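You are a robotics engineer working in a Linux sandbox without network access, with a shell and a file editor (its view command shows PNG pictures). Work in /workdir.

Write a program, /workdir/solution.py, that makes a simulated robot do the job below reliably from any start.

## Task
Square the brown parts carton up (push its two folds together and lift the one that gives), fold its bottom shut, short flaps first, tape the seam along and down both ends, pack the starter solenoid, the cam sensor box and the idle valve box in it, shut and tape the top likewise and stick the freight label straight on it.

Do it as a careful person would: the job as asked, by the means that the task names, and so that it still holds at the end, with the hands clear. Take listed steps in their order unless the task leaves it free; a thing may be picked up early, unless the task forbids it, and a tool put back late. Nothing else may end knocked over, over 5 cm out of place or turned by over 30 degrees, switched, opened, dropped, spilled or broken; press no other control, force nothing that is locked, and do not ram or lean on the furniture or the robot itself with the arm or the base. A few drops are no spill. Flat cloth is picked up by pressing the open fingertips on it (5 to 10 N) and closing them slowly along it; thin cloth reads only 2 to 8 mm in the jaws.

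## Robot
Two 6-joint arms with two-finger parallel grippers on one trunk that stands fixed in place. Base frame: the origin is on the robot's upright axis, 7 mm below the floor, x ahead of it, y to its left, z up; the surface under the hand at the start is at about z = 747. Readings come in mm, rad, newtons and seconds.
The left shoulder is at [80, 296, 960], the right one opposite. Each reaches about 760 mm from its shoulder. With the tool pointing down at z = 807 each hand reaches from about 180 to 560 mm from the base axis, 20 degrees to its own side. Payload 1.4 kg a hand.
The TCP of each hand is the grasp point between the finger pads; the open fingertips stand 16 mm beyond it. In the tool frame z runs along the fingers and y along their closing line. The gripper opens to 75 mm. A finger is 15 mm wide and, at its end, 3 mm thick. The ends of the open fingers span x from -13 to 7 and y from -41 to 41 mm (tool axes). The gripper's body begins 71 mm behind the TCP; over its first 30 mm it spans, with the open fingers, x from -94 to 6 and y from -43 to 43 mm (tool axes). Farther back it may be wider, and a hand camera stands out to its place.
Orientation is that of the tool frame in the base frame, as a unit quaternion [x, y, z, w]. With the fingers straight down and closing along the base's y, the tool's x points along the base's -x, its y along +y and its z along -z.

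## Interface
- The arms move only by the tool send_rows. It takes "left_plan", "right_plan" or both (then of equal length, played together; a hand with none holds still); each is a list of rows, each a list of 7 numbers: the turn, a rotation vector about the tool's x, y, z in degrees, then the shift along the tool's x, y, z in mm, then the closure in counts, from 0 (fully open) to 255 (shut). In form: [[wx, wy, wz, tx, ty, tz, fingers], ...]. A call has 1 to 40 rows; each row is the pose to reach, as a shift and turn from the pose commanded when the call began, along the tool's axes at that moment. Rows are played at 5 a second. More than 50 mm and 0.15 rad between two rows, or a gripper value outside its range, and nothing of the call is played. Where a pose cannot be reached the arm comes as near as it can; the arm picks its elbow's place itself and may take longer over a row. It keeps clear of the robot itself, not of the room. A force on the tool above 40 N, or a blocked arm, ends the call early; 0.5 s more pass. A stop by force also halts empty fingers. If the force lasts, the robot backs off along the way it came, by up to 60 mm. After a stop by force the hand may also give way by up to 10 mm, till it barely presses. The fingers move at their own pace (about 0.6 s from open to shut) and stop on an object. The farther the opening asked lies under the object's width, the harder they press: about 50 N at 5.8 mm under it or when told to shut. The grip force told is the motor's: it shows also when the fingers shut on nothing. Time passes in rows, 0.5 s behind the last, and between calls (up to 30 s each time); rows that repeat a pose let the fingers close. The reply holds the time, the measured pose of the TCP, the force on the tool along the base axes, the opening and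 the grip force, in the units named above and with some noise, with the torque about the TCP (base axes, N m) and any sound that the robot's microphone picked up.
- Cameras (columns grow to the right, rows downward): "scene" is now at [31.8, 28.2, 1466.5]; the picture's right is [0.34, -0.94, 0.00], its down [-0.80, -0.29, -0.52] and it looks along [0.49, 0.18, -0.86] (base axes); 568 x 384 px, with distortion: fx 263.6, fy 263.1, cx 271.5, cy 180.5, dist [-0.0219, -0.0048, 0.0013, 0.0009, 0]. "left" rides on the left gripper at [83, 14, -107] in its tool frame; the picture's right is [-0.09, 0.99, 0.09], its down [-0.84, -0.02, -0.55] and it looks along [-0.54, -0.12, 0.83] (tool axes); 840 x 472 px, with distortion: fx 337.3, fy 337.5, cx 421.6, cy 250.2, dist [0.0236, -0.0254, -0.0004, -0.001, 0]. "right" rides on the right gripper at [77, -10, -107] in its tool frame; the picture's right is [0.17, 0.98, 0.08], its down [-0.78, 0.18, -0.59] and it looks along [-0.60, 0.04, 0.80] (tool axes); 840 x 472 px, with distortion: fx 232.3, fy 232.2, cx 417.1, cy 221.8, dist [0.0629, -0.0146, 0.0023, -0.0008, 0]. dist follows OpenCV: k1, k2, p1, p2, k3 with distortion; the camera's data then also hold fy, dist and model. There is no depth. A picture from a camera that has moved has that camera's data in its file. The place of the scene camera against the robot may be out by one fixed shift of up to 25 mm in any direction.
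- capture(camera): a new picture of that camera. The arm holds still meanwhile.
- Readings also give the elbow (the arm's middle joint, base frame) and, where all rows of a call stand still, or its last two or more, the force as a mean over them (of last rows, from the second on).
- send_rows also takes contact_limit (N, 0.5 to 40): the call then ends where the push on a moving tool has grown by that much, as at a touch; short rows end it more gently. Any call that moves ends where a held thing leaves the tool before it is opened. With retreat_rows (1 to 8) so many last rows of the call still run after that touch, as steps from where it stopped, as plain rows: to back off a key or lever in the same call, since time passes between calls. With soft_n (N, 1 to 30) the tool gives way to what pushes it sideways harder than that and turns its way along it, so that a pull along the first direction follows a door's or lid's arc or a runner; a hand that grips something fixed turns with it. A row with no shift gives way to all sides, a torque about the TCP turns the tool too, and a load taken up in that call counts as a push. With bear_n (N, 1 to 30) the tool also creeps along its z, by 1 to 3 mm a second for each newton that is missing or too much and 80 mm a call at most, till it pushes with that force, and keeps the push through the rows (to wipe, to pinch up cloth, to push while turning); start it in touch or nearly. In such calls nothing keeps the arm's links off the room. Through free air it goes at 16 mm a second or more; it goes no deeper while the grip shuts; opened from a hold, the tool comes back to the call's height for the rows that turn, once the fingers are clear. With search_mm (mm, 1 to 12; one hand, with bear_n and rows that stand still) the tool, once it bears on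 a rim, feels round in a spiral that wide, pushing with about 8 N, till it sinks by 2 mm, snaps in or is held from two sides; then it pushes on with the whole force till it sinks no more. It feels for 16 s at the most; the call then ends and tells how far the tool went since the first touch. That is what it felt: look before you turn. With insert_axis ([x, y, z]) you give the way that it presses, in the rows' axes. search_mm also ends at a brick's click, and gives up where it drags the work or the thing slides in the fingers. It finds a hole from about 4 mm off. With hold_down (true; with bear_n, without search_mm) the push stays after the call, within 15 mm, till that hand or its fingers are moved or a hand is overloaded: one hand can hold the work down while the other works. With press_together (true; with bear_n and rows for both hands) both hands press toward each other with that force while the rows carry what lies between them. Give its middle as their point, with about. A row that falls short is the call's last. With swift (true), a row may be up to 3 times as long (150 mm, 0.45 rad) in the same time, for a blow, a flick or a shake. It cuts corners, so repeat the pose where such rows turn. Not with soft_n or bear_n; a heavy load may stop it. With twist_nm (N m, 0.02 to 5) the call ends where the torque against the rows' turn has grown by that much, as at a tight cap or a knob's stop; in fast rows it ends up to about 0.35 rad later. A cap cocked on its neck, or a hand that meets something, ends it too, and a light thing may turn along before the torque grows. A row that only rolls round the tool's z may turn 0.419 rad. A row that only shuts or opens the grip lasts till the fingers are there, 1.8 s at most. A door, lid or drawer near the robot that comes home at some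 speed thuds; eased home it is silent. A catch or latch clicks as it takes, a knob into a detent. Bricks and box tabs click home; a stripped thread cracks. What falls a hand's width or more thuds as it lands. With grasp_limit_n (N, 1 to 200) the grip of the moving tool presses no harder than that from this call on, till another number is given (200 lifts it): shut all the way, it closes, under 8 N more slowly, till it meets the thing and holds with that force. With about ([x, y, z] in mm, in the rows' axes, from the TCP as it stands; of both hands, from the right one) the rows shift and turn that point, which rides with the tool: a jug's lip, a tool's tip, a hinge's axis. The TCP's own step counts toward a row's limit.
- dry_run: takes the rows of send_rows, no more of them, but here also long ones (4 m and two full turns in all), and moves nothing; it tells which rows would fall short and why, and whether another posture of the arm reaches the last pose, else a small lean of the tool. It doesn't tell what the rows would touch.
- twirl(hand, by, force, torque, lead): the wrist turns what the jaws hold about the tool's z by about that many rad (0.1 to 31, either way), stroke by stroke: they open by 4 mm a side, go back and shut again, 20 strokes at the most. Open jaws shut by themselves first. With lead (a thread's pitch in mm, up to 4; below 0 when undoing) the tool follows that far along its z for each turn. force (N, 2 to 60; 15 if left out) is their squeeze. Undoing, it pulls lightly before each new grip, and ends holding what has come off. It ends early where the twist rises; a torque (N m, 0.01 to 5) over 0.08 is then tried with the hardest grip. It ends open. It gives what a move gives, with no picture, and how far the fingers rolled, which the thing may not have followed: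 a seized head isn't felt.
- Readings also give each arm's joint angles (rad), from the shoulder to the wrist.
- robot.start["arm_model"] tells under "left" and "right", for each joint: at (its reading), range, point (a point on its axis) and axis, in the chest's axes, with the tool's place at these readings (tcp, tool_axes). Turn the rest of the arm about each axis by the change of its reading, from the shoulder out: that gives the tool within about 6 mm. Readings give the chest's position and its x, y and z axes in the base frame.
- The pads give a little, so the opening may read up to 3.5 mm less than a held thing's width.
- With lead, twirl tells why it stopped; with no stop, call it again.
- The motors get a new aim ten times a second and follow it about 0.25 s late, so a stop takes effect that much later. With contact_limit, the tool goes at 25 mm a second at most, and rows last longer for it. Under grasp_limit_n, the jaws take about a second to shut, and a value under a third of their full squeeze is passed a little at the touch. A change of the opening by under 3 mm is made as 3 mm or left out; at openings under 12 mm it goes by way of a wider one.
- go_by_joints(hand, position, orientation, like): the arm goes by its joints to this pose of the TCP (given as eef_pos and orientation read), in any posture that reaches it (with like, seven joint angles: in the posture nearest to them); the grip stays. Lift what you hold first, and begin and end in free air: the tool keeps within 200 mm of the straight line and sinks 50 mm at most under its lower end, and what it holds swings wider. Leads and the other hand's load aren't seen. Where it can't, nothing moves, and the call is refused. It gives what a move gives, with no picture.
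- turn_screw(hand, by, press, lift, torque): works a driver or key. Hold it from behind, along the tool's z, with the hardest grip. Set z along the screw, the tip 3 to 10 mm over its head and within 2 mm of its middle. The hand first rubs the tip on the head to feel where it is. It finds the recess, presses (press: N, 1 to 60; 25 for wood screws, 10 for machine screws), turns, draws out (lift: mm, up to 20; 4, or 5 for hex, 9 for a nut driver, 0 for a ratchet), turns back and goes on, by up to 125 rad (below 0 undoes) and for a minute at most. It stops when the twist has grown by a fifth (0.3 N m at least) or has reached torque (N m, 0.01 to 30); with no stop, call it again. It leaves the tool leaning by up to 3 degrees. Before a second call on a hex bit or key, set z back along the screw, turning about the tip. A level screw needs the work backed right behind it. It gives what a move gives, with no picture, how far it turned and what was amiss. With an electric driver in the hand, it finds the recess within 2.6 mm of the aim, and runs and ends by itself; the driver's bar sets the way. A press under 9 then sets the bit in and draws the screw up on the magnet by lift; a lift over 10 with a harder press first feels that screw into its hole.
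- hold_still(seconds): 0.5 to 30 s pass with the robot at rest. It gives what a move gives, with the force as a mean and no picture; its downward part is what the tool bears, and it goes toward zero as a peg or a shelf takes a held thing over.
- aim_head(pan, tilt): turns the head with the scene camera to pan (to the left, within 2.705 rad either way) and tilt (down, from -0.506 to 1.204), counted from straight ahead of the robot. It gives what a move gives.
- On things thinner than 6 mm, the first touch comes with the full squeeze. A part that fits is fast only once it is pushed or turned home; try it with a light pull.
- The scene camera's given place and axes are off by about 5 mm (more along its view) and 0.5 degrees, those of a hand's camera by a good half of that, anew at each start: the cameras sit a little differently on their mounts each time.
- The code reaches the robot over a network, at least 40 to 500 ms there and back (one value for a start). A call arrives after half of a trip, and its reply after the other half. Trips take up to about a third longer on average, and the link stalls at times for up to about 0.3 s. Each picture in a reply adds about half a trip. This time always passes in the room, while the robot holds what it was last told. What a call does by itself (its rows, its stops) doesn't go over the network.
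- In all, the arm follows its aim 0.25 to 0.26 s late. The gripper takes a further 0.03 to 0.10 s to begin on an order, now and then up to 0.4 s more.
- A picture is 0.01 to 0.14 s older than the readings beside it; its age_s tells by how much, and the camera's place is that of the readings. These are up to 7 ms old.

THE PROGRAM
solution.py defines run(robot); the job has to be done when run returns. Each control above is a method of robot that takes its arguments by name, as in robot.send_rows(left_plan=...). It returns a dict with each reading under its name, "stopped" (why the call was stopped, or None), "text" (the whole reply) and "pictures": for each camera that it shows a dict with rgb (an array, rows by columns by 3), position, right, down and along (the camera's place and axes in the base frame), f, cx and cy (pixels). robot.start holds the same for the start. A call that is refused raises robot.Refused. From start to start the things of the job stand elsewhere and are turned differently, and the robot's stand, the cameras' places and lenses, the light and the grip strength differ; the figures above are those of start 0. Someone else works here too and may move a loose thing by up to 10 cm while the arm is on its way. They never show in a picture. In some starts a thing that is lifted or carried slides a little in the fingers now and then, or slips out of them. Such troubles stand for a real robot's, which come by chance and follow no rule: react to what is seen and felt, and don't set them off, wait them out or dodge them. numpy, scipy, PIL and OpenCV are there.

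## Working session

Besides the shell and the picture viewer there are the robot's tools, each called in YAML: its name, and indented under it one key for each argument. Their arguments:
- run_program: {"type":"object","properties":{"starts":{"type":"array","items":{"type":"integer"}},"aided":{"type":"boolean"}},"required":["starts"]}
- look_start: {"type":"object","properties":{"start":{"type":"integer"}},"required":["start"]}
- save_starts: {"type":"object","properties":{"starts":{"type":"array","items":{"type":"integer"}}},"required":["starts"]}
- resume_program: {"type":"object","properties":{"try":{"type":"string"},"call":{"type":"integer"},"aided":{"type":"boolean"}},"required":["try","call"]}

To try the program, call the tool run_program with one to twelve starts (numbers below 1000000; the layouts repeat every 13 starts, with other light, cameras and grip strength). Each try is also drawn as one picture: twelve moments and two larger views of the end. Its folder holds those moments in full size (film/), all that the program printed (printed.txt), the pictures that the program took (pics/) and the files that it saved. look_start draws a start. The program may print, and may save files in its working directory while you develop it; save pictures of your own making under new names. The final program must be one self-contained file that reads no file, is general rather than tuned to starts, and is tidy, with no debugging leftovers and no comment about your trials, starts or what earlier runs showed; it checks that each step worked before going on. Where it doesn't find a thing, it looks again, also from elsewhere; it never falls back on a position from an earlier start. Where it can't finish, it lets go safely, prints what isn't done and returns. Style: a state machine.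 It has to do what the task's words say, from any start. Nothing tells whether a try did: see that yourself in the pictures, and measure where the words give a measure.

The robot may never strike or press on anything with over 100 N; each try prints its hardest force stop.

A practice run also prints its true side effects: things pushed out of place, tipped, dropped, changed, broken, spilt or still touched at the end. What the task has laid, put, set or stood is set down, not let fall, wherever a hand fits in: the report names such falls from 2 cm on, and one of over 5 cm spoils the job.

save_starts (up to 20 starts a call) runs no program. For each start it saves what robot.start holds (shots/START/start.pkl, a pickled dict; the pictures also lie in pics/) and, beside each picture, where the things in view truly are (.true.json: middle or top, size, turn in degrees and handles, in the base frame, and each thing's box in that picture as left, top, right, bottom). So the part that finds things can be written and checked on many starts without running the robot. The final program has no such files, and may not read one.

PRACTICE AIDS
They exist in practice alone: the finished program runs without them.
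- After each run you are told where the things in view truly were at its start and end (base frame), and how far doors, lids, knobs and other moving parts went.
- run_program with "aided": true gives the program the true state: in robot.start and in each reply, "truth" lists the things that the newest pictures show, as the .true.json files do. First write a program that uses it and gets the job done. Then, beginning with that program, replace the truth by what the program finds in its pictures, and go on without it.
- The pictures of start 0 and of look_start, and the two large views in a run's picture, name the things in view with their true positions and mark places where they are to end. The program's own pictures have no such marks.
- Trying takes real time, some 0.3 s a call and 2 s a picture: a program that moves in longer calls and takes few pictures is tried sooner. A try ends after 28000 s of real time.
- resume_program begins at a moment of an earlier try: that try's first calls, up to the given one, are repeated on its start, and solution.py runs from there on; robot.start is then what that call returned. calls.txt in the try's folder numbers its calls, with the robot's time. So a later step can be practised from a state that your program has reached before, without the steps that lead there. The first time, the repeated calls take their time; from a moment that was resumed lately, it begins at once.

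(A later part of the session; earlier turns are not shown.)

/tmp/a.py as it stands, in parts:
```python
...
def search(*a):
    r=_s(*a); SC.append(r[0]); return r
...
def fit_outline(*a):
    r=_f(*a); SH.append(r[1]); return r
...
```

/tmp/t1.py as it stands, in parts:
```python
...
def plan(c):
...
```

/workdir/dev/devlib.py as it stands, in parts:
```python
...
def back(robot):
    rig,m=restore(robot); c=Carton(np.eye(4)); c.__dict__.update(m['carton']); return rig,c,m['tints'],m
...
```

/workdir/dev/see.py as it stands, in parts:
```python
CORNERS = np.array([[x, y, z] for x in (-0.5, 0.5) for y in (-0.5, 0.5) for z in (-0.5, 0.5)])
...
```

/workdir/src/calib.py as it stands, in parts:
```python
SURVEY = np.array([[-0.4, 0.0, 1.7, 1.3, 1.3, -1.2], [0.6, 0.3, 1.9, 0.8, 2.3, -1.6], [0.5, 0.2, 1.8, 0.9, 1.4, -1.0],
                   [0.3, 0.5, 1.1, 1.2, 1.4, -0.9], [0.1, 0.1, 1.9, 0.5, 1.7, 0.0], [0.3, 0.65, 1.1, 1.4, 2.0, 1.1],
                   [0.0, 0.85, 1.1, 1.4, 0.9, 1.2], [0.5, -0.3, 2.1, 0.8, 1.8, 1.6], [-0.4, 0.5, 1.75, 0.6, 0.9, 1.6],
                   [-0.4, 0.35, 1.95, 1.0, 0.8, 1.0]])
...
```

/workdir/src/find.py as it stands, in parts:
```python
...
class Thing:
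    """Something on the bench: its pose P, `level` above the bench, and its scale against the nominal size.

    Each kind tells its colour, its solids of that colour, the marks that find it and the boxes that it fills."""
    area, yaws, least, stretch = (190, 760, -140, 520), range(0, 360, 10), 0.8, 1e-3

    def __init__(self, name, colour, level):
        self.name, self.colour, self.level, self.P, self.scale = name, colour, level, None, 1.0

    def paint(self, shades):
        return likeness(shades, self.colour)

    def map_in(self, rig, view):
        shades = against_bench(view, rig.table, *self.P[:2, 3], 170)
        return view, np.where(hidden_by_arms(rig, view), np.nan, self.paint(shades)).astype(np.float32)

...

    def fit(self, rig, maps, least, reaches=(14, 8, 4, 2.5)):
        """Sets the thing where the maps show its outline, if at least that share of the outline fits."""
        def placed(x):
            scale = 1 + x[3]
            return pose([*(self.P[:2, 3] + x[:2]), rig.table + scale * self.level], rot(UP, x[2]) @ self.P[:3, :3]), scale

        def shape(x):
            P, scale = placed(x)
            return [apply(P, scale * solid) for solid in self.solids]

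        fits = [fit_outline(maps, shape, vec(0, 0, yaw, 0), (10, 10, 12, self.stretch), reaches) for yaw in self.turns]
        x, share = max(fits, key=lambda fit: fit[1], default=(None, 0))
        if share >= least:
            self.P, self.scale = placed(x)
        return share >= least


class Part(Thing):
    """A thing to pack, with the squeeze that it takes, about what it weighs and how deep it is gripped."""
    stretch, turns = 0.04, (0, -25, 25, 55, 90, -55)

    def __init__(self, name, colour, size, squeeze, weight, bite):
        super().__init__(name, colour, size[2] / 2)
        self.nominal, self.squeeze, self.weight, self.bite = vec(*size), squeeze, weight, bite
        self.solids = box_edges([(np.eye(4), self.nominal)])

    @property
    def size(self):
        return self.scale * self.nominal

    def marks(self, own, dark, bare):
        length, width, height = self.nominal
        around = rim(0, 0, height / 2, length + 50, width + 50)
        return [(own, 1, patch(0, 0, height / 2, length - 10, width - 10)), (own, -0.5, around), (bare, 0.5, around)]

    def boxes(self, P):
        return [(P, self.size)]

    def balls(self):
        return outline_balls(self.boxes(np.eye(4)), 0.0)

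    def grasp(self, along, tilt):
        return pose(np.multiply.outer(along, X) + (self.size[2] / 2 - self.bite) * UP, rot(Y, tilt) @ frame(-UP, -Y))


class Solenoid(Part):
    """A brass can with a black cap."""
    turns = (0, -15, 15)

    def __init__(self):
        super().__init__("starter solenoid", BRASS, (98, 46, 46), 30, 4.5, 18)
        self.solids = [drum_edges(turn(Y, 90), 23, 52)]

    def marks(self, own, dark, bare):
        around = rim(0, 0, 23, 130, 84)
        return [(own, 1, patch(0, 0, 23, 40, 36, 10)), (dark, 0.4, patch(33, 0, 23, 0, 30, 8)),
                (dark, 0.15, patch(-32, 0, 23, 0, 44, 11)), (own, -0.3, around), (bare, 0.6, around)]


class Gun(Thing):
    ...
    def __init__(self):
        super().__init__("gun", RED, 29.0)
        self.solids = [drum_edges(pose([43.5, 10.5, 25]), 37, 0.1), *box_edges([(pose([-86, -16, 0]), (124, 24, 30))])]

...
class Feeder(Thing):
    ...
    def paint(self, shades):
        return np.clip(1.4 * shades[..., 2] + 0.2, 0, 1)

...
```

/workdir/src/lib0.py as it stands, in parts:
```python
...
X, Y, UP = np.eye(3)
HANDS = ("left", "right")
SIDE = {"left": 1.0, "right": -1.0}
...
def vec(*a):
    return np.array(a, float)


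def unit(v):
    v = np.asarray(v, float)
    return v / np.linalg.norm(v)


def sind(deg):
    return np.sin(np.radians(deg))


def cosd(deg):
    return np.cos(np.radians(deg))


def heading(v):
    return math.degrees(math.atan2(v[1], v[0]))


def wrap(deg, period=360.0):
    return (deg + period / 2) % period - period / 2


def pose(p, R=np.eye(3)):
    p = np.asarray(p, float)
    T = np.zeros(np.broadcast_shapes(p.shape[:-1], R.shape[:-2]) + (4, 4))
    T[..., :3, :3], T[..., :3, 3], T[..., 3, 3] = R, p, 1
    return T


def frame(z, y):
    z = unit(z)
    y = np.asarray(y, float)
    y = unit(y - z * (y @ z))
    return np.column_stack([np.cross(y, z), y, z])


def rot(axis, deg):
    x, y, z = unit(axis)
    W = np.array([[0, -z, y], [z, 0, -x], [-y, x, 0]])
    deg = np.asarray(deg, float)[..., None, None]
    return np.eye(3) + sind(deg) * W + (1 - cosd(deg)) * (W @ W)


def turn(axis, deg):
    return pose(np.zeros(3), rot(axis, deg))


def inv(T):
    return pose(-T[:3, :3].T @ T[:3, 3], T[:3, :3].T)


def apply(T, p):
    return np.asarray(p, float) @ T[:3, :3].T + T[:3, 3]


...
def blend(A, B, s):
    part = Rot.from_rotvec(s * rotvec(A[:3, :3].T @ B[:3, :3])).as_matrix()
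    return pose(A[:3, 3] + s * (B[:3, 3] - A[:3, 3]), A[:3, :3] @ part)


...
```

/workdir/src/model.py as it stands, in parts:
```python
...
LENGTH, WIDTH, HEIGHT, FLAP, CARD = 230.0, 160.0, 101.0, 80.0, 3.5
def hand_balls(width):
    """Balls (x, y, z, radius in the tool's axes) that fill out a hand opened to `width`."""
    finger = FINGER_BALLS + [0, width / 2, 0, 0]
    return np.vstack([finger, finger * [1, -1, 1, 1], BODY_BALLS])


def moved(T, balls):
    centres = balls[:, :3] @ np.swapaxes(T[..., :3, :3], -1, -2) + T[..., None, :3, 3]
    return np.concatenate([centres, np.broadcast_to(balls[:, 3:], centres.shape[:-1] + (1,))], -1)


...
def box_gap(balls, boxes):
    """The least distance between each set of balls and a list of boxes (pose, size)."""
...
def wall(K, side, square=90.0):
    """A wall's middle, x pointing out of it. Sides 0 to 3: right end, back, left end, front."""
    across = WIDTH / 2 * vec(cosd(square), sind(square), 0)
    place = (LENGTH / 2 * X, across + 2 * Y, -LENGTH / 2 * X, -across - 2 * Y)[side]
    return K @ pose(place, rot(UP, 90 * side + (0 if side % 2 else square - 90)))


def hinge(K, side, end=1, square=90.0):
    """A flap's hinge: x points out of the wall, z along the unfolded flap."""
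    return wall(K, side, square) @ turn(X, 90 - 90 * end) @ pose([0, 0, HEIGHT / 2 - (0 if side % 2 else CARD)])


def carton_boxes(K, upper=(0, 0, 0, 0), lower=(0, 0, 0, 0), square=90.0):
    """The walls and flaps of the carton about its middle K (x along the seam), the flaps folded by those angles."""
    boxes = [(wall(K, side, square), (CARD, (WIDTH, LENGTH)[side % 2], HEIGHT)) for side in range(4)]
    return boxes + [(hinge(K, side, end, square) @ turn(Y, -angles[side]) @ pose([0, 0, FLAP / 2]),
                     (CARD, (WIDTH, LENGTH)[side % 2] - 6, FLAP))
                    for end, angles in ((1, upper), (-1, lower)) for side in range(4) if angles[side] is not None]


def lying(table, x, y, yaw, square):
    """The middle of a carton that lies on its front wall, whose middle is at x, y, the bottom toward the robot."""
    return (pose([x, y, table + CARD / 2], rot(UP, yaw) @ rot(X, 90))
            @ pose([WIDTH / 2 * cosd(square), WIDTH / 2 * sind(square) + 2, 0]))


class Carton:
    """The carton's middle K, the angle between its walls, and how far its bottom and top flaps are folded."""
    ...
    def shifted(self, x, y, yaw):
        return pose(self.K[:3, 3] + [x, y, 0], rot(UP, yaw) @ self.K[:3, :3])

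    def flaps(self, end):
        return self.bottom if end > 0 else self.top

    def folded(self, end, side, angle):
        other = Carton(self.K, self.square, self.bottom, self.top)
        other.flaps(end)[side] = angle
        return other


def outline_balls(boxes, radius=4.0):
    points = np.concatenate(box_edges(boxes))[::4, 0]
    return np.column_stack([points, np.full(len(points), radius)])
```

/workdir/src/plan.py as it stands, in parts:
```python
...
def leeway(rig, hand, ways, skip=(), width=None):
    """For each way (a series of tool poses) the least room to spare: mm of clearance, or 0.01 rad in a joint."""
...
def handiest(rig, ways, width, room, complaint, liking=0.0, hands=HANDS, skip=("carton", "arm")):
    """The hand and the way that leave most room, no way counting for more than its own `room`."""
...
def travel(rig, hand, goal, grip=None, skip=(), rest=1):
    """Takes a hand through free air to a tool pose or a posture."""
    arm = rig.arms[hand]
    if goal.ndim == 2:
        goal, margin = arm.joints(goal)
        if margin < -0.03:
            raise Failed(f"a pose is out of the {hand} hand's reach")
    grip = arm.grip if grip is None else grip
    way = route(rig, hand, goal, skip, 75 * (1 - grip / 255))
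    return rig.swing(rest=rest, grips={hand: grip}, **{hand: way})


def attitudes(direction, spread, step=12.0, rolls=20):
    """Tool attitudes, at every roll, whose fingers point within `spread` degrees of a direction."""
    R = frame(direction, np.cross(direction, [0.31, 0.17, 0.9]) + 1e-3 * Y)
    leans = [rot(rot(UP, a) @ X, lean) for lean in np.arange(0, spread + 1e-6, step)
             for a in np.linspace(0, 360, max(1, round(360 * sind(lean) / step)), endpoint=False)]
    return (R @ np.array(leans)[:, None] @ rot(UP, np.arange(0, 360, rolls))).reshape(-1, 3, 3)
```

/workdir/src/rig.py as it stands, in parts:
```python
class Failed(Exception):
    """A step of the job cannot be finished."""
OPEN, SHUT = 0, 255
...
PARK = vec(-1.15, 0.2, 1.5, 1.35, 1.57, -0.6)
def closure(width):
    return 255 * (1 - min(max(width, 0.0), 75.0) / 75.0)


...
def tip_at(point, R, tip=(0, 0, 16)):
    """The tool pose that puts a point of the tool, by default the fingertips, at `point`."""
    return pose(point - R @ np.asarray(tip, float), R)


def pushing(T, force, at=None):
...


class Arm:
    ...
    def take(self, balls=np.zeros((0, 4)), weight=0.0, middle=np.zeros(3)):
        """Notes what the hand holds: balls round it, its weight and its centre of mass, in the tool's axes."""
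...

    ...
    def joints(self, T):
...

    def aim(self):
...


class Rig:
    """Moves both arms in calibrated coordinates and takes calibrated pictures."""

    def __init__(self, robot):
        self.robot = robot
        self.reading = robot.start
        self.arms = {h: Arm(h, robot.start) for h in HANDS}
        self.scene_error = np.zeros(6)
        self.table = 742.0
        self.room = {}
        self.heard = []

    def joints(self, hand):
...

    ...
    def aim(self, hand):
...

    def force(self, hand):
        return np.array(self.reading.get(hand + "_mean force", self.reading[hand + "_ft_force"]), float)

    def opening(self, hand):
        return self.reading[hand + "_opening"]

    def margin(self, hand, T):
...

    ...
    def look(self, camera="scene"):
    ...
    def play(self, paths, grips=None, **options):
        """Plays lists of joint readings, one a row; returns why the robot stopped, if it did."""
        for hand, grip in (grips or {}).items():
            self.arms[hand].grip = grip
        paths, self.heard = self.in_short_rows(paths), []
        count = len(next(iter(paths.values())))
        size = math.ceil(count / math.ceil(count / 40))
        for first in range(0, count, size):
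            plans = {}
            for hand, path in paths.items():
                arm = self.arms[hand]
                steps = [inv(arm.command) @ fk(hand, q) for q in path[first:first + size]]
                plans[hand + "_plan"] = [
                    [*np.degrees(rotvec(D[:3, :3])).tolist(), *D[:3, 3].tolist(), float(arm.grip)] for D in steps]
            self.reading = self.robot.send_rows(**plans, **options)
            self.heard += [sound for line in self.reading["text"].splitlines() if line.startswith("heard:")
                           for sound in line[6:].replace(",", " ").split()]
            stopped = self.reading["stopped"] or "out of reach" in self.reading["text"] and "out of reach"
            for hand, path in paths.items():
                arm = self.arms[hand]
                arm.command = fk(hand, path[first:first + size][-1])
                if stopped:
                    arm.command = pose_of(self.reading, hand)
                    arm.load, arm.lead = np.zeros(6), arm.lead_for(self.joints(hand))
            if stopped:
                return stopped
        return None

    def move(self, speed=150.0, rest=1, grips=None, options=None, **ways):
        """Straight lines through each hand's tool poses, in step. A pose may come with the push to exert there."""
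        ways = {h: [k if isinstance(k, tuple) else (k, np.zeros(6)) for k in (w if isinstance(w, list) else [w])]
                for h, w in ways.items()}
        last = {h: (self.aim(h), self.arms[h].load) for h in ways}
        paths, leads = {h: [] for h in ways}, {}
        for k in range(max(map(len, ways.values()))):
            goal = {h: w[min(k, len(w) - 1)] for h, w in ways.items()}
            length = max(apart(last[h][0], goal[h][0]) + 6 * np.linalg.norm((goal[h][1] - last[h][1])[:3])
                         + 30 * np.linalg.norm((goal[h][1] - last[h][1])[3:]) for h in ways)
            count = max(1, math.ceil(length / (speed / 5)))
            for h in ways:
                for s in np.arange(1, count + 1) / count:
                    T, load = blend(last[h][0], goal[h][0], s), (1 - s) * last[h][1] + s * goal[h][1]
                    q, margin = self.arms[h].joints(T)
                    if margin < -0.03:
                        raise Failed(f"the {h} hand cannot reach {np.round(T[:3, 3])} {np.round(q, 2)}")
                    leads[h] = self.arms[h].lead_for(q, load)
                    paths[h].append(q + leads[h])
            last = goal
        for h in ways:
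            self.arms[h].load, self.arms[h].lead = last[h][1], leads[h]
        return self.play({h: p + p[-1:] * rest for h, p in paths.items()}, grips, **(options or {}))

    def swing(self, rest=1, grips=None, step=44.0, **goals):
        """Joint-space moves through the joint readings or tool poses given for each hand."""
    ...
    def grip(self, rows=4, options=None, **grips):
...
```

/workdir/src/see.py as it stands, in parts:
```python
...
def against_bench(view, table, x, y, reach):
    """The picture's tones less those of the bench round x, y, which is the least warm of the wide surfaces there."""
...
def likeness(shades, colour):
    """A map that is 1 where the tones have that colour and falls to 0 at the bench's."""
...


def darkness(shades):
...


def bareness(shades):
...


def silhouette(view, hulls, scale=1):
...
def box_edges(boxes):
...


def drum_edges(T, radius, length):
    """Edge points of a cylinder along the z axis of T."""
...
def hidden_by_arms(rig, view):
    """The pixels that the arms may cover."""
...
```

```bash
cd /workdir; grep -h "STOP\|NOTE" runs/077*/log.txt | cut -c1-200; grep -h "^4[0-9][0-9] (" runs/077*/log.txt | cut -c1-40 | tr '\n' ' '; grep -l "leant\|meet the other" runs/0[2-7]*/log.txt | tr '\n' ' '
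python3 - <<'E'
s=open('src/find.py').read()
s=s.replace('''    area, yaws, least, stretch = (190, 760, -140, 520), range(0, 360, 10), 0.8, 1e-3
''','''    area, yaws, least, stretch, overhang = (190, 760, -300, 520), range(0, 360, 10), 0.8, 1e-3, 400
''')
a=s.index("    def map_in"); b=s.index("    def fit(self")
s=s[:a]+'''    def shape(self, P, scale):
        return [apply(P, scale * solid) for solid in self.solids]

    def map_in(self, rig, view):
        shades = against_bench(view, rig.table, *self.P[:2, 3], 170)
        return view, np.where(hidden_by_arms(rig, view), np.nan, self.paint(shades)).astype(np.float32)

    def presence(self, view, likely):
        """How much of the thing's place shows its colour; NaN if the place is hidden."""
        inside = likely[silhouette(view, self.shape(self.P, self.scale)) > 0]
        return np.nanmean(inside) if np.isfinite(inside).sum() > 0.3 * len(inside) else np.nan

    def locate(self, rig, view, shades, hidden):
        """Looks for the thing all over the bench, but not at the hidden pixels. False if it is not there."""
        own = np.where(hidden | off_bench(rig, view, self.overhang), 0, self.paint(shades)).astype(np.float32)
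        dark, bare = (np.where(hidden, blank, image).astype(np.float32)
                      for image, blank in ((darkness(shades), 0), (bareness(shades), 0.6)))
        score, (x, y, yaw) = search(view, rig.table, self.area, self.yaws, self.marks(own, dark, bare))
        if score < self.least:
            return False
        self.P = pose([x, y, rig.table + self.scale * self.level], rot(UP, yaw))
        own[hidden] = np.nan
        self.fit(rig, [(view, own)], 0.3, (4, 2.5, 2))
        self.plainness = self.presence(view, own)
        self.lay(rig, self.P)
        return True

    def lay(self, rig, P):
        self.P, rig.things[self.name], rig.room[self.name] = P, self, self.boxes(P)

    def lift(self, rig):
        rig.things.pop(self.name, None)
        rig.room.pop(self.name, None)

    def confirm(self, rig, camera):
        """Takes a last look before the thing is gripped, and corrects its pose by that."""
        found = self.map_in(rig, rig.look(camera))
        self.fit(rig, [found], 0.55, (5, 3, 2) if camera == "scene" else (16, 9, 5, 2.5))
        self.lay(rig, self.P)
        if self.presence(*found) < 0.6 * self.plainness:
            raise Failed(f"the {self.name} is no longer where it was")

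'''+s[b:]
s=s.replace('''def fit(self, rig, maps, least, reaches=(14, 8, 4, 2.5)):''','''def fit(self, rig, maps, least, reaches):''')
s=s.replace('''        def shape(x):
            P, scale = placed(x)
            return [apply(P, scale * solid) for solid in self.solids]

        fits = [fit_outline(maps, shape, vec(0, 0, yaw, 0), (10, 10, 12, self.stretch), reaches) for yaw in self.turns]''','''        fits = [fit_outline(maps, lambda x: self.shape(*placed(x)), vec(0, 0, yaw, 0), (10, 10, 12, self.stretch), reaches)
                for yaw in self.turns]''')
s=s.replace("self.name, self.colour, self.level, self.P, self.scale = name, colour, level, None, 1.0","self.name, self.colour, self.level = name, colour, level\n        self.P, self.scale, self.plainness = None, 1.0, 1.0")
s=s.replace("stretch, turns = 0.04, (0, -25, 25, 55, 90, -55)","stretch, turns, overhang = 0.04, (0, -25, 25, 55, 90, -55), 60")
s=s.replace("    turns = (0, -15, 15)\n","    turns, least, overhang = (0, -18, 18), 1.2, -5\n")
s=s.replace("drum_edges(turn(Y, 90), 23, 52)","drum_edges(turn(Y, 90), 22, 50)")
s=s.replace("[drum_edges(pose([43.5, 10.5, 25]), 37, 0.1), *box_edges([(pose([-86, -16, 0]), (124, 24, 30))])]","[drum_edges(pose([43.5, 10.5, 26]), 36.7, 0.1), *box_edges([(pose([-81, -16, 0]), (133, 22, 28))])]")
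s+='''

def on_bench(rig, x, y):
    """How far a point lies inside the bench's outline."""
    return cv2.pointPolygonTest(rig.outline, (float(x), float(y)), True)


def off_bench(rig, view, margin):
    corners = rig.outline[:, 0]
    corners = corners + margin * np.sign(corners - corners.mean(0))
    rim_points = np.concatenate([np.linspace(a, b, 12) for a, b in zip(corners, np.roll(corners, 1, 0))])
    return silhouette(view, [np.column_stack([rim_points, np.full(len(rim_points), rig.table)])]) == 0


def covered(rig, view, names):
    """The pixels behind the things of those names."""
    return silhouette(view, [apply(T, CORNERS * np.add(size, 6)) for name in names for T, size in rig.room.get(name, ())]) > 0


def survey(rig):
    """A picture of the whole bench, its tones, and the pixels that the arms hide."""
    view = rig.look()
    return view, against_bench(view, rig.table, 500, -100, 300), hidden_by_arms(rig, view)


def seek(rig, thing, view, shades, arms):
    others = [name for name in (*rig.things, "carton") if name != thing.name]
    return thing.locate(rig, view, shades, arms | covered(rig, view, others))


def seek_all_over(rig, thing):
    """Looks for a thing with the head, and then from above with the hands' cameras."""
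    if seek(rig, thing, *survey(rig)):
        return True
    hand = "left" if sum(thing.area[2:]) > 0 else "right"
    for q in SURVEY[::2]:
        travel(rig, hand, q - vec(0, 0.2, 0, 0, 0, 0), rest=3)
        view = rig.look(hand)
        found = seek(rig, thing, view, against_bench(view, rig.table, 450, 250 * SIDE[hand], 250), hidden_by_arms(rig, view))
        if found:
            break
    park(rig)
    return found


def card_map(rig, view, shades, arms):
    return view, np.where(arms | covered(rig, view, rig.things), np.nan, likeness(shades, rig.card)).astype(np.float32)


def fit_carton(found, carton, square=0.0, bottom=0.0, top=0.0):
    """The carton as the map shows it, and the share of its outline that fits; the numbers say what else may be off."""
    spread = np.r_[25, 25, 8, square, np.broadcast_to(bottom, 4), np.broadcast_to(top, 4)]
    free = spread > 0

    def changed(x):
        d = np.zeros(12)
        d[free] = x
        rise = WIDTH / 2 * abs(carton.K[2, 1]) * (sind(carton.square + d[3]) - sind(carton.square))
        return Carton(pose(rise * UP) @ carton.shifted(*d[:3]), carton.square + d[3], carton.bottom + d[4:8], carton.top + d[8:])

    x, share = fit_outline([found], lambda x: box_edges(changed(x).boxes()), np.zeros(free.sum()), spread[free])
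    return changed(x), share


def search_carton(rig, found, carton, reach, swing):
    """The carton shifted and turned to where most of it is card-coloured."""
    (x, y, z), (view, likely) = carton.K[:3, 3], found
    boxes = carton.boxes(pose([0, 0, z - rig.table], carton.K[:3, :3]))
    points = outline_balls([(T, 0.9 * np.array(size)) for T, size in boxes])[::2, :3]
    points[:, 2] = 12 * np.round(points[:, 2] / 12)
    marks = [(np.nan_to_num(likely, nan=0.3), np.mean(points[:, 2] == level), points[points[:, 2] == level])
             for level in np.unique(points[:, 2])]
    _, place = search(view, rig.table, (x - reach, x + reach, y - reach, y + reach), range(-swing, swing + 1, 4), marks)
    return carton.at(carton.shifted(*(place - [x, y, 0])))


def relook(rig, carton, *others, **free):
    """Parks the arms and brings the carton and the things up to date. Of other shapes that the carton may have,
    the one that fits best is taken; gives its number, 0 for the expected one."""
    park(rig)
    view, shades, arms = sight = survey(rig)
    found = card_map(rig, *sight)
    fits = [fit_carton(found, shape, **free) for shape in (carton, *others)]
    if max(share for _, share in fits) < 0.7:
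        wide = [fit_carton(found, search_carton(rig, found, shape, 200, 48), **free) for shape in (carton, *others)]
        fits = [max(pair, key=lambda fit: fit[1]) for pair in zip(fits, wide)]
    fits = [fit_carton(found, shape, **free) for shape, _ in fits]
    best = int(np.argmax([share + 0.05 * (k == 0) for k, (_, share) in enumerate(fits)]))
    if fits[best][1] < 0.5:
        raise Failed("the carton does not look as it should")
    carton.become(rig, fits[best][0])
    rig.card_seen = found[1]
    for thing in list(rig.things.values()):
        likely = np.where(arms | covered(rig, view, ["carton"]), np.nan, thing.paint(shades))
        if thing.turns and thing.presence(view, likely) < 0.75 * thing.plainness:
            seek(rig, thing, *sight)
    return best


def reach_for_carton(rig, hand, T, grip):
    """Takes a hand to a pose by the carton, and makes sure that the carton has stayed where it was meanwhile."""
    travel(rig, hand, T, grip, rest=0)
    view, likely = card_map(rig, *survey(rig))
    near = cv2.dilate(covered(rig, view, ["carton"]).astype(np.uint8), np.ones((41, 41))) > 0
    fresh = (likely > 0.75) & (rig.card_seen < 0.25) & near & ~covered(rig, view, ["carton"])
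    if cv2.erode(fresh.astype(np.uint8), np.ones((3, 3))).sum() > 40:
        raise Failed("the carton is no longer where it was")
'''
open('src/find.py','w').write(s)

s=open('src/model.py').read()
s=s.replace('''    def flaps(self, end):''','''    def placed(self, x, y, yaw):
        """Its pose at x, y, turned the short way till its seam runs along yaw."""
        return self.shifted(x - self.K[0, 3], y - self.K[1, 3], wrap(yaw - heading(self.K[:3, 0]), 180))

    def at(self, K):
        return Carton(K, self.square, self.bottom, self.top)

    def become(self, rig, other):
        vars(self).update(vars(other))
        rig.room["carton"] = self.boxes()

    def flaps(self, end):''').replace("other = Carton(self.K, self.square, self.bottom, self.top)\n        other.flaps","other = self.at(self.K)\n        other.flaps")
open('src/model.py','w').write(s)

s=open('src/rig.py').read()
s=s.replace('''        self.room = {}
        self.heard = []''','''        self.outline = self.card = self.card_seen = None
        self.room, self.things, self.heard = {}, {}, []''')
s=s.replace('''"""Moves both arms in calibrated coordinates and takes calibrated pictures."""''','''"""Moves both arms in calibrated coordinates, takes calibrated pictures and keeps what is known of the room."""''')
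s=s.replace('''"""Plays lists of joint readings, one a row; returns why the robot stopped, if it did."""''','''"""Plays lists of joint readings, one a row."""''')
s=s.replace('''            if stopped:
                return stopped
        return None''','''            if stopped:
                raise Failed(f"a move ended early: {stopped}")''')
s=s.replace('''f"the {h} hand cannot reach {np.round(T[:3, 3])} {np.round(q, 2)}"''','''f"a pose is out of the {h} hand's reach"''')
s=s.replace("        return self.play(","        self.play(")
s=s.replace('''    def force(self, hand):
        return np.array(self.reading.get(hand + "_mean force", self.reading[hand + "_ft_force"]), float)

''','')
open('src/rig.py','w').write(s)

s=open('src/plan.py').read()
s=s.replace("    return rig.swing(rest=rest, grips={hand: grip}, **{hand: way})",'''    rig.swing(rest=rest, grips={hand: grip}, **{hand: way})


def park(rig, *hands):
    for hand in hands or HANDS:
        if np.abs(rig.joints(hand) - PARK).max() > 0.1:
            travel(rig, hand, PARK)


def footing(rig, boxes, skip=("carton",)):
    """How far these boxes stay from everything on the bench."""
    return box_gap(outline_balls(boxes, 0.0), [box for name, others in rig.room.items()
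                                               if name not in ("bench", *skip) for box in others])


def roomiest(choices, rooms, enough):
    """The first choice for which all that rooms(choice) yields is enough, or else the best; and its room."""
    best = (-np.inf, None)
    for choice in choices:
        least = np.inf
        for room in rooms(choice):
            least = min(least, room)
            if least <= best[0]:
                break
        else:
            best = (least, choice)
        if best[0] >= enough:
            break
    return best[1], best[0]


def places_round(middle, *offsets):
    """All sums of a middle (x, y, yaw) and its three lists of offsets, the nearest first."""
    steps = np.stack(np.meshgrid(*offsets), -1).reshape(-1, 3)
    return middle + steps[np.argsort(np.linalg.norm(steps * [1, 1, 2.5], axis=1), kind="stable")]''')
open('src/plan.py','w').write(s)
E
cat > src/fold.py <<'E'
TIP, BACK = vec(-1, 0, 16), pose(-45 * UP)
BOTTOM, TOP = 1, -1
SHORT_SIDES, LONG_SIDES = (0, 2), (1, 3)
# The angle between the walls and the push on the folds, as the carton is squared up and its creases are broken.
SQUARING = ((2, 4), (6, 6), (6, 24), (10, 22), (15, 18), (22, 13), (30, 9), (45, 6), (60, 5), (75, 4), (90, 4), (100, 4),
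            (110, 4))


def behind_tips():
    balls = hand_balls(0.0)
    return balls[balls[:, 2] < -5]


def front_of(carton):
    """The x, y and yaw of the wall on which the carton lies."""
    return vec(*wall(carton.K, 3, carton.square)[:2, 3], heading(carton.K[:3, 0]))


def opened(rig, front, square):
    return Carton(lying(rig.table, *front, square), square)


def squaring_key(rig, front, hand, aside, angle, force):
    """A hand's pose and push on its fold: the left one stops the carton, the right one lifts the fold that gives."""
    F = pose([*front[:2], rig.table], rot(UP, front[2])) @ pose([-LENGTH / 2, aside, 0])
    u, v = F[:3, 0], F[:3, 1]
    stop, fold = apply(F, [-3, 0, 0]), apply(F, [LENGTH + WIDTH * cosd(angle) + 1, 0, WIDTH * sind(angle) + 3])
    across, depth = unit(fold - stop), min(9 + 0.15 * angle, 18)
    if hand == "left":
        R = frame(rot(v, -np.clip(angle - 70, 33, 42)) @ -UP, -u)
        return pushing(tip_at(stop, R), force * (across @ u) * u - 2 * UP, stop)
    R = frame(rot(v, -np.clip(0.35 * (angle - 30), 0, 25)) @ -UP, -u)
    return pushing(tip_at(fold, R, (0, 3 + 0.2 * depth, 16 - depth)), -force * across, fold)


def squaring_rooms(rig, front):
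    yield min(footing(rig, opened(rig, front, angle).boxes()) for angle in (2, 120, 140)) + 5
    u = rot(UP, front[2]) @ X
    yield min(on_bench(rig, *(front + reach * u)[:2]) for reach in (-LENGTH / 2, LENGTH / 2 + WIDTH)) - 25
    for hand in HANDS:
        way = [squaring_key(rig, front, hand, 0, angle, 0)[0] for angle in (0, 0, 60, 110, 140)]
        way[0] = pose(-12 * SIDE[hand] * u) @ way[0]
        yield leeway(rig, hand, np.array([way]), ("carton", "bench", "arm"), 0)[0]


def squaring_place(rig, carton):
    """Where the flat carton, with the least shift, can be squared up and then stood on end."""
    now, G, room = front_of(carton), *flap_pinches(Carton(np.eye(4), 86), BOTTOM)
    goals = standing_places(rig)
    ends = {h: np.minimum(3 * room, np.max([pinch_room(rig, h, K, G) for K in goals], 0)) for h in HANDS}
    clear = min(footing(rig, carton.boxes()), 8)

    def rooms(front):
        yield 99 if footing(rig, opened(rig, (front + now) / 2, 2).boxes()) >= clear - 1 else -99
        yield from squaring_rooms(rig, front)
        yield max(np.minimum(end[end > 8], pinch_room(rig, h, lying(rig.table, *front, 86), G[end > 8])).max(initial=-50)
                  for h, end in ends.items()) - 4

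    return roomiest(places_round(now, range(-100, 101, 20), range(-100, 101, 20), range(-32, 33, 8)), rooms, 14)[0]


def square_up(rig, carton):
    """Pushes the carton's two folds together, and on past square so that it stays open."""
    front, start = front_of(carton), max(carton.square - 15, 0)
    u = rot(UP, front[2]) @ X

    def keys(hand, stages):
        return [squaring_key(rig, front, hand, 0, angle, force) for angle, force in stages]

    first = {h: pose(-11 * SIDE[h] * u) @ keys(h, [(start - 1.8, 0)])[0][0] for h in HANDS}
    travel(rig, "left", pose(70 * UP) @ first["left"], SHUT, rest=0)
    reach_for_carton(rig, "right", pose(70 * UP) @ first["right"], SHUT)
    rig.move(rest=2, left=pushing(first["left"], -UP), right=first["right"])
    rig.move(speed=80, **{h: keys(h, [stage for stage in SQUARING if stage[0] > start]) for h in HANDS})
    rig.move(left=pose(-87 * u + 110 * UP) @ rig.aim("left"))
    rig.move(speed=80, rest=15, right=keys("right", ((125, 4), (140, 4))))
    rig.move(speed=80, right=keys("right", [(angle, 0) for angle in range(140, 60, -15)]))
    carton.become(rig, opened(rig, front, 86))


def drag(rig, carton, goal, down=7.0):
    """Slides the flat or shut carton over the bench by the open fingertips on its top, clear of a tape."""
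    R = np.array([rot(UP, roll) @ rot(Y, tilt) @ frame(-UP, Y) for roll in range(0, 360, 15) for tilt in range(-40, 41, 10)])
    top = rig.table + 2 * (carton.K[2, 3] - rig.table)
    level = [pose([*K[:2, 3], top], rot(UP, heading(K[:3, 0]))) for K in (carton.K, goal)]
    ways = np.array([blend(*level, s) for s in np.linspace(0, 1, 5)])[None] @ tip_at(np.zeros(3), R, TIP)[:, None]
    hand, way = handiest(rig, ways, 75, 30, "the carton's top is out of reach", -20 * R[:, 2, 2], skip=("carton", "arm", "bench"))
    up = pose(35 * UP)
    force, moment = sliding(carton.K, goal, down + 1.5)
    reach_for_carton(rig, hand, up @ way[0], OPEN)
    rig.move(speed=80, rest=2, **{hand: [way[0], pushing(way[0], -down * UP)]
                                  + [(T, np.r_[force - down * UP, 0.7 * moment]) for T in way[1:]]})
    rig.move(speed=80, **{hand: [way[-1], up @ way[-1]]})
    carton.become(rig, carton.at(goal))


def sliding(K, goal, weight):
    """The force and the moment that it takes to slide a carton of that weight from K toward the goal."""
    twist = np.r_[(goal - K)[:2, 3], 75 * math.radians(wrap(heading(goal[:3, 0]) - heading(K[:3, 0])))]
    twist *= 0.25 * weight / max(np.linalg.norm(twist), 8)
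    return vec(*twist[:2], 0), 0.075 * twist[2] * UP


def flap_pinches(carton, end, sides=range(4)):
    """Tool poses, in the carton's axes, that pinch a flap by its free edge, and the room that each leaves."""
    G = np.array([hinge(np.eye(4), side, end, carton.square) @ turn(Y, -carton.flaps(end)[side])
                  @ pose([0, s * ((WIDTH, LENGTH)[side % 2] / 2 - 34), FLAP - 14], rot(X, lean) @ frame(-UP, face * X))
                  for side in sides for s in np.linspace(-1, 1, 7) for lean in range(-60, 61, 10) for face in (1, -1)])
    room = box_gap(moved(np.stack([G, G @ BACK], 1), hand_balls(40)), carton.boxes(np.eye(4))).min(1)
    return G[room > 3], room[room > 3]


def pinch_room(rig, hand, K, G):
    return leeway(rig, hand, np.stack([K @ G @ BACK, K @ G, pose(45 * UP) @ K @ G], 1), ("carton", "arm"), 40)


def pinch(rig, hand, T):
    reach_for_carton(rig, hand, T @ BACK, closure(40))
    rig.move(speed=80, **{hand: T})
    rig.grip(**{hand: SHUT})
    if not 1.2 < rig.opening(hand) < 9:
        raise Failed("the fingers missed a flap")


def unpinch(rig, hand, width):
    rig.grip(**{hand: closure(width)})
    rig.move(**{hand: rig.aim(hand) @ BACK})


def standing_places(rig):
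    """Poses of the carton standing bottom up, clear of the things."""
    def at(x, y, yaw):
        return pose([x, y, rig.table + HEIGHT / 2 + FLAP], rot(UP, yaw))

    def rooms(place):
        return footing(rig, carton_boxes(at(*place))) - 15, on_bench(rig, *place[:2]) - 110

    return [at(*roomiest(places_round(vec(440, -110, yaw), (0, 15, 30), (0, -20, -40), 0), rooms, 15)[0])
            for yaw in (90, 105, 120, 135)]


def carry(rig, carton, goals, lift):
    """Pinches a bottom flap that is not yet folded and sets the carton down at the handiest of the goals."""
    G, room = flap_pinches(carton, BOTTOM, np.flatnonzero(carton.bottom < 15))
    best = (0,)
    for hand in HANDS:
        first = np.minimum(pinch_room(rig, hand, carton.K, G), 3 * room)
        for goal in goals:
            both = np.minimum(first, pinch_room(rig, hand, goal, G))
            best = max(best, (both.max(), hand, goal, G[np.argmax(both)]), key=lambda b: b[0])
    if not best[0]:
        raise Failed("no flap of the carton is within reach")
    _, hand, goal, G = best
    arm, up = rig.arms[hand], pose(lift * UP)
    pinch(rig, hand, carton.K @ G)
    rig.move(**{hand: up @ carton.K @ G})
    arm.take(outline_balls(carton.boxes(inv(G)), 5.0))
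    travel(rig, hand, up @ goal @ G, skip=("carton",))
    rig.move(speed=60, rest=2, **{hand: goal @ G})
    arm.take()
    carton.become(rig, carton.at(goal))
    unpinch(rig, hand, 40)


def without_flap(carton, end, side):
    angles = [None if s == side else a for s, a in enumerate(carton.flaps(end))]
    return carton_boxes(carton.K, *((angles, carton.top) if end == BOTTOM else (carton.bottom, angles)))


def rest_angle(fold):
    """The angle to which a flap springs back."""
    return 0.6 * fold - 6


def crease_ways(carton, end, side, angles):
    """Tool poses that pinch a flap, twist the carton square and fold the flap through those angles; their room."""
    half = (WIDTH / 2 - 44, LENGTH / 2 - 19)[side % 2]
    places = np.array([pose([0, s, FLAP - 12], rot(X, lean) @ frame(-UP, face * X)) for face in (1, -1)
                       for s in np.linspace(-half, half, 7) for lean in range(-90, 91, 10)])
    start = carton.flaps(end)[side]
    stages = [(carton.square, start)] + [(89, max(angle, start)) for angle in angles]
    ways = np.array([hinge(carton.K, side, end, w) @ turn(Y, -a) for w, a in stages])[None] @ places[:, None]
    own = box_gap(moved(ways[:, 1:], hand_balls(14)), without_flap(carton, end, side)).min(1)
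    return ways, np.minimum(own, box_gap(moved(ways[:, 0], hand_balls(40)), carton.boxes()))


def bend_plan(rig, carton, end, side):
    """The room, the hand, the angle and the way for breaking a flap's crease."""
    best = (-np.inf,)
    for fold in ((54, 46), (78, 70, 62))[side % 2]:
        ways, own = crease_ways(carton, end, side, np.linspace(0, fold, 4))
        for hand in HANDS:
            spare = np.minimum(leeway(rig, hand, ways, ("carton", "arm"), 14), 3 * own)
            spare = np.minimum(spare, 100 * rig.margin(hand, ways[:, [0, 3]] @ BACK).min(1) + 8)
            best = max(best, (spare.max(), hand, fold, ways[np.argmax(spare)]), key=lambda b: b[0])
        if best[0] > 12:
            break
    return best


def bend(rig, carton, end, side):
    """Pinches a flap, twists the carton square by it, and breaks its crease."""
    room, hand, fold, way = bend_plan(rig, carton, end, side)
    if room <= 0:
        raise Failed("a flap is out of reach")
    pinch(rig, hand, way[0])
    press = (2.8, 5.0)[side % 2]
    rig.move(speed=90, rest=2, **{hand: [pushing(T, -share * press * UP, carton.K[:3, 3])
                                         for T, share in zip(way[1:], (0.35, 0.75, 0.95, 1))]})
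    rig.move(speed=120, **{hand: [way[3], blend(way[2], way[3], 0.6)]})
    carton.square = max(carton.square, 88.0)
    carton.become(rig, carton.folded(end, side, rest_angle(fold)))
    unpinch(rig, hand, 20)


def tuck(rig, carton, side, reach=48.0):
    """Pushes a bent short bottom flap down with one open finger; the jaws then over-fold it, so that it stays."""
    H, start = hinge(carton.K, side, BOTTOM, carton.square), carton.bottom[side]
    angles = np.r_[start - 22, np.linspace(start, 135, 7)]
    tips = np.array([apply(turn(Y, -a), [3, 0, reach]) for a in angles])
    tips = np.vstack([tips[0] + 45 * UP, tips])
    R = np.array([rot(X, lean) @ frame(-UP, face * X) for lean in range(-30, 31, 6) for face in (1, -1)])
    tools = np.concatenate([tip_at(s * Y + 39 * X, R, TIP) for s in range(-50, 51, 10)])
    ways = H @ pose(tips)[None] @ tools[:, None]
    own = box_gap(moved(ways, hand_balls(75)), without_flap(carton, BOTTOM, side)).min(1)
    hand, way = handiest(rig, ways, 75, 3 * own, "a short flap is out of reach")
    reach_for_carton(rig, hand, way[0], OPEN)
    rig.move(speed=70, rest=2, **{hand: [pushing(T, -np.interp(a - start, (0, 30), (0, 5)) * UP, apply(H, tip))
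                                         for T, a, tip in zip(way[1:], angles, tips[1:])]})
    for width in (55, 38, 24):
        depth = math.sqrt(reach ** 2 - min(width - 7, 34) ** 2)
        T = pose(H[:3, :3] @ (vec(3 - width / 2, 0, -depth) - tips[-1] - 39 * X)) @ way[-1]
        rig.move(speed=60, rest=2, grips={hand: closure(width)}, **{hand: pushing(T, -3 * UP)})
    rig.move(speed=70, grips={hand: closure(50)}, **{hand: [way[-1], way[-3], pose(70 * UP) @ way[-3]]})
    carton.become(rig, carton.folded(BOTTOM, side, rest_angle(157)))


def push_down(rig, carton, end, side):
    """Pushes a bent flap down with the shut fingertips: a long one till it is shut, a short one on to the parts."""
    H, start = hinge(carton.K, side, end), carton.flaps(end)[side]
    fold, reach, press = ((114, 56, 4), (89, 62, 6.5))[side % 2]
    angles, direction = np.r_[start - 24, np.linspace(start, fold, 6)], unit(-UP - 0.3 * H[:3, 0])
    tips = pose([apply(H @ turn(Y, -a), [2, 0, reach]) for a in angles])
    ways = tips[None] @ tip_at(np.zeros(3), attitudes(direction, 40, 10, 20), TIP)[:, None]
    own = np.min([box_gap(moved(ways[:, k], behind_tips()), carton.folded(end, side, max(a, start)).boxes())
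                  for k, a in enumerate(angles)], 0)
    ways = np.concatenate([pose(40 * UP) @ ways[:, :1], ways, pose(60 * UP) @ ways[:, 2:3]], 1)
    hand, (above, *way, away) = handiest(rig, ways, 0.0, np.minimum(3 * own + 6, 25), "a flap is out of reach",
                                         5 * ways[:, 0, :3, 2] @ direction)
    reach_for_carton(rig, hand, above, SHUT)
    rig.move(speed=70, rest=2, **{hand: [pushing(T, -np.interp(a - start, (0, 30), (0, press)) * UP)
                                         for T, a in zip(way, angles)]})
    rig.move(speed=90, **{hand: [way[-1], way[-3], away]})
    carton.become(rig, carton.folded(end, side, rest_angle(fold)))
E
```

```text
STOP 476 stopped in row 23 (left hand): the arm was blocked (arm near the other arm); the commanded pose is now the measured one
477 ('over', [], [454.0, -109.0, 908.0], 480 ('30', [], [467.0, -119.0, 863.0], - 482 ('0', [], [465.0, -117.0, 848.0], -1 484 ('open', [], [464.0, -116.0, 846.0], 486 ('off', [], [462.0, -115.0, 838.0],  488 ('off', [], [462.0, -115.0, 838.0],  493 ('dabbed', [], [462.0, -115.0, 837.0 495 ('end', [], [462.0, -115.0, 837.0],  runs/028_start8/log.txt runs/049_start8/log.txt runs/074_start8/log.txt runs/078_start2/log.txt 
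```

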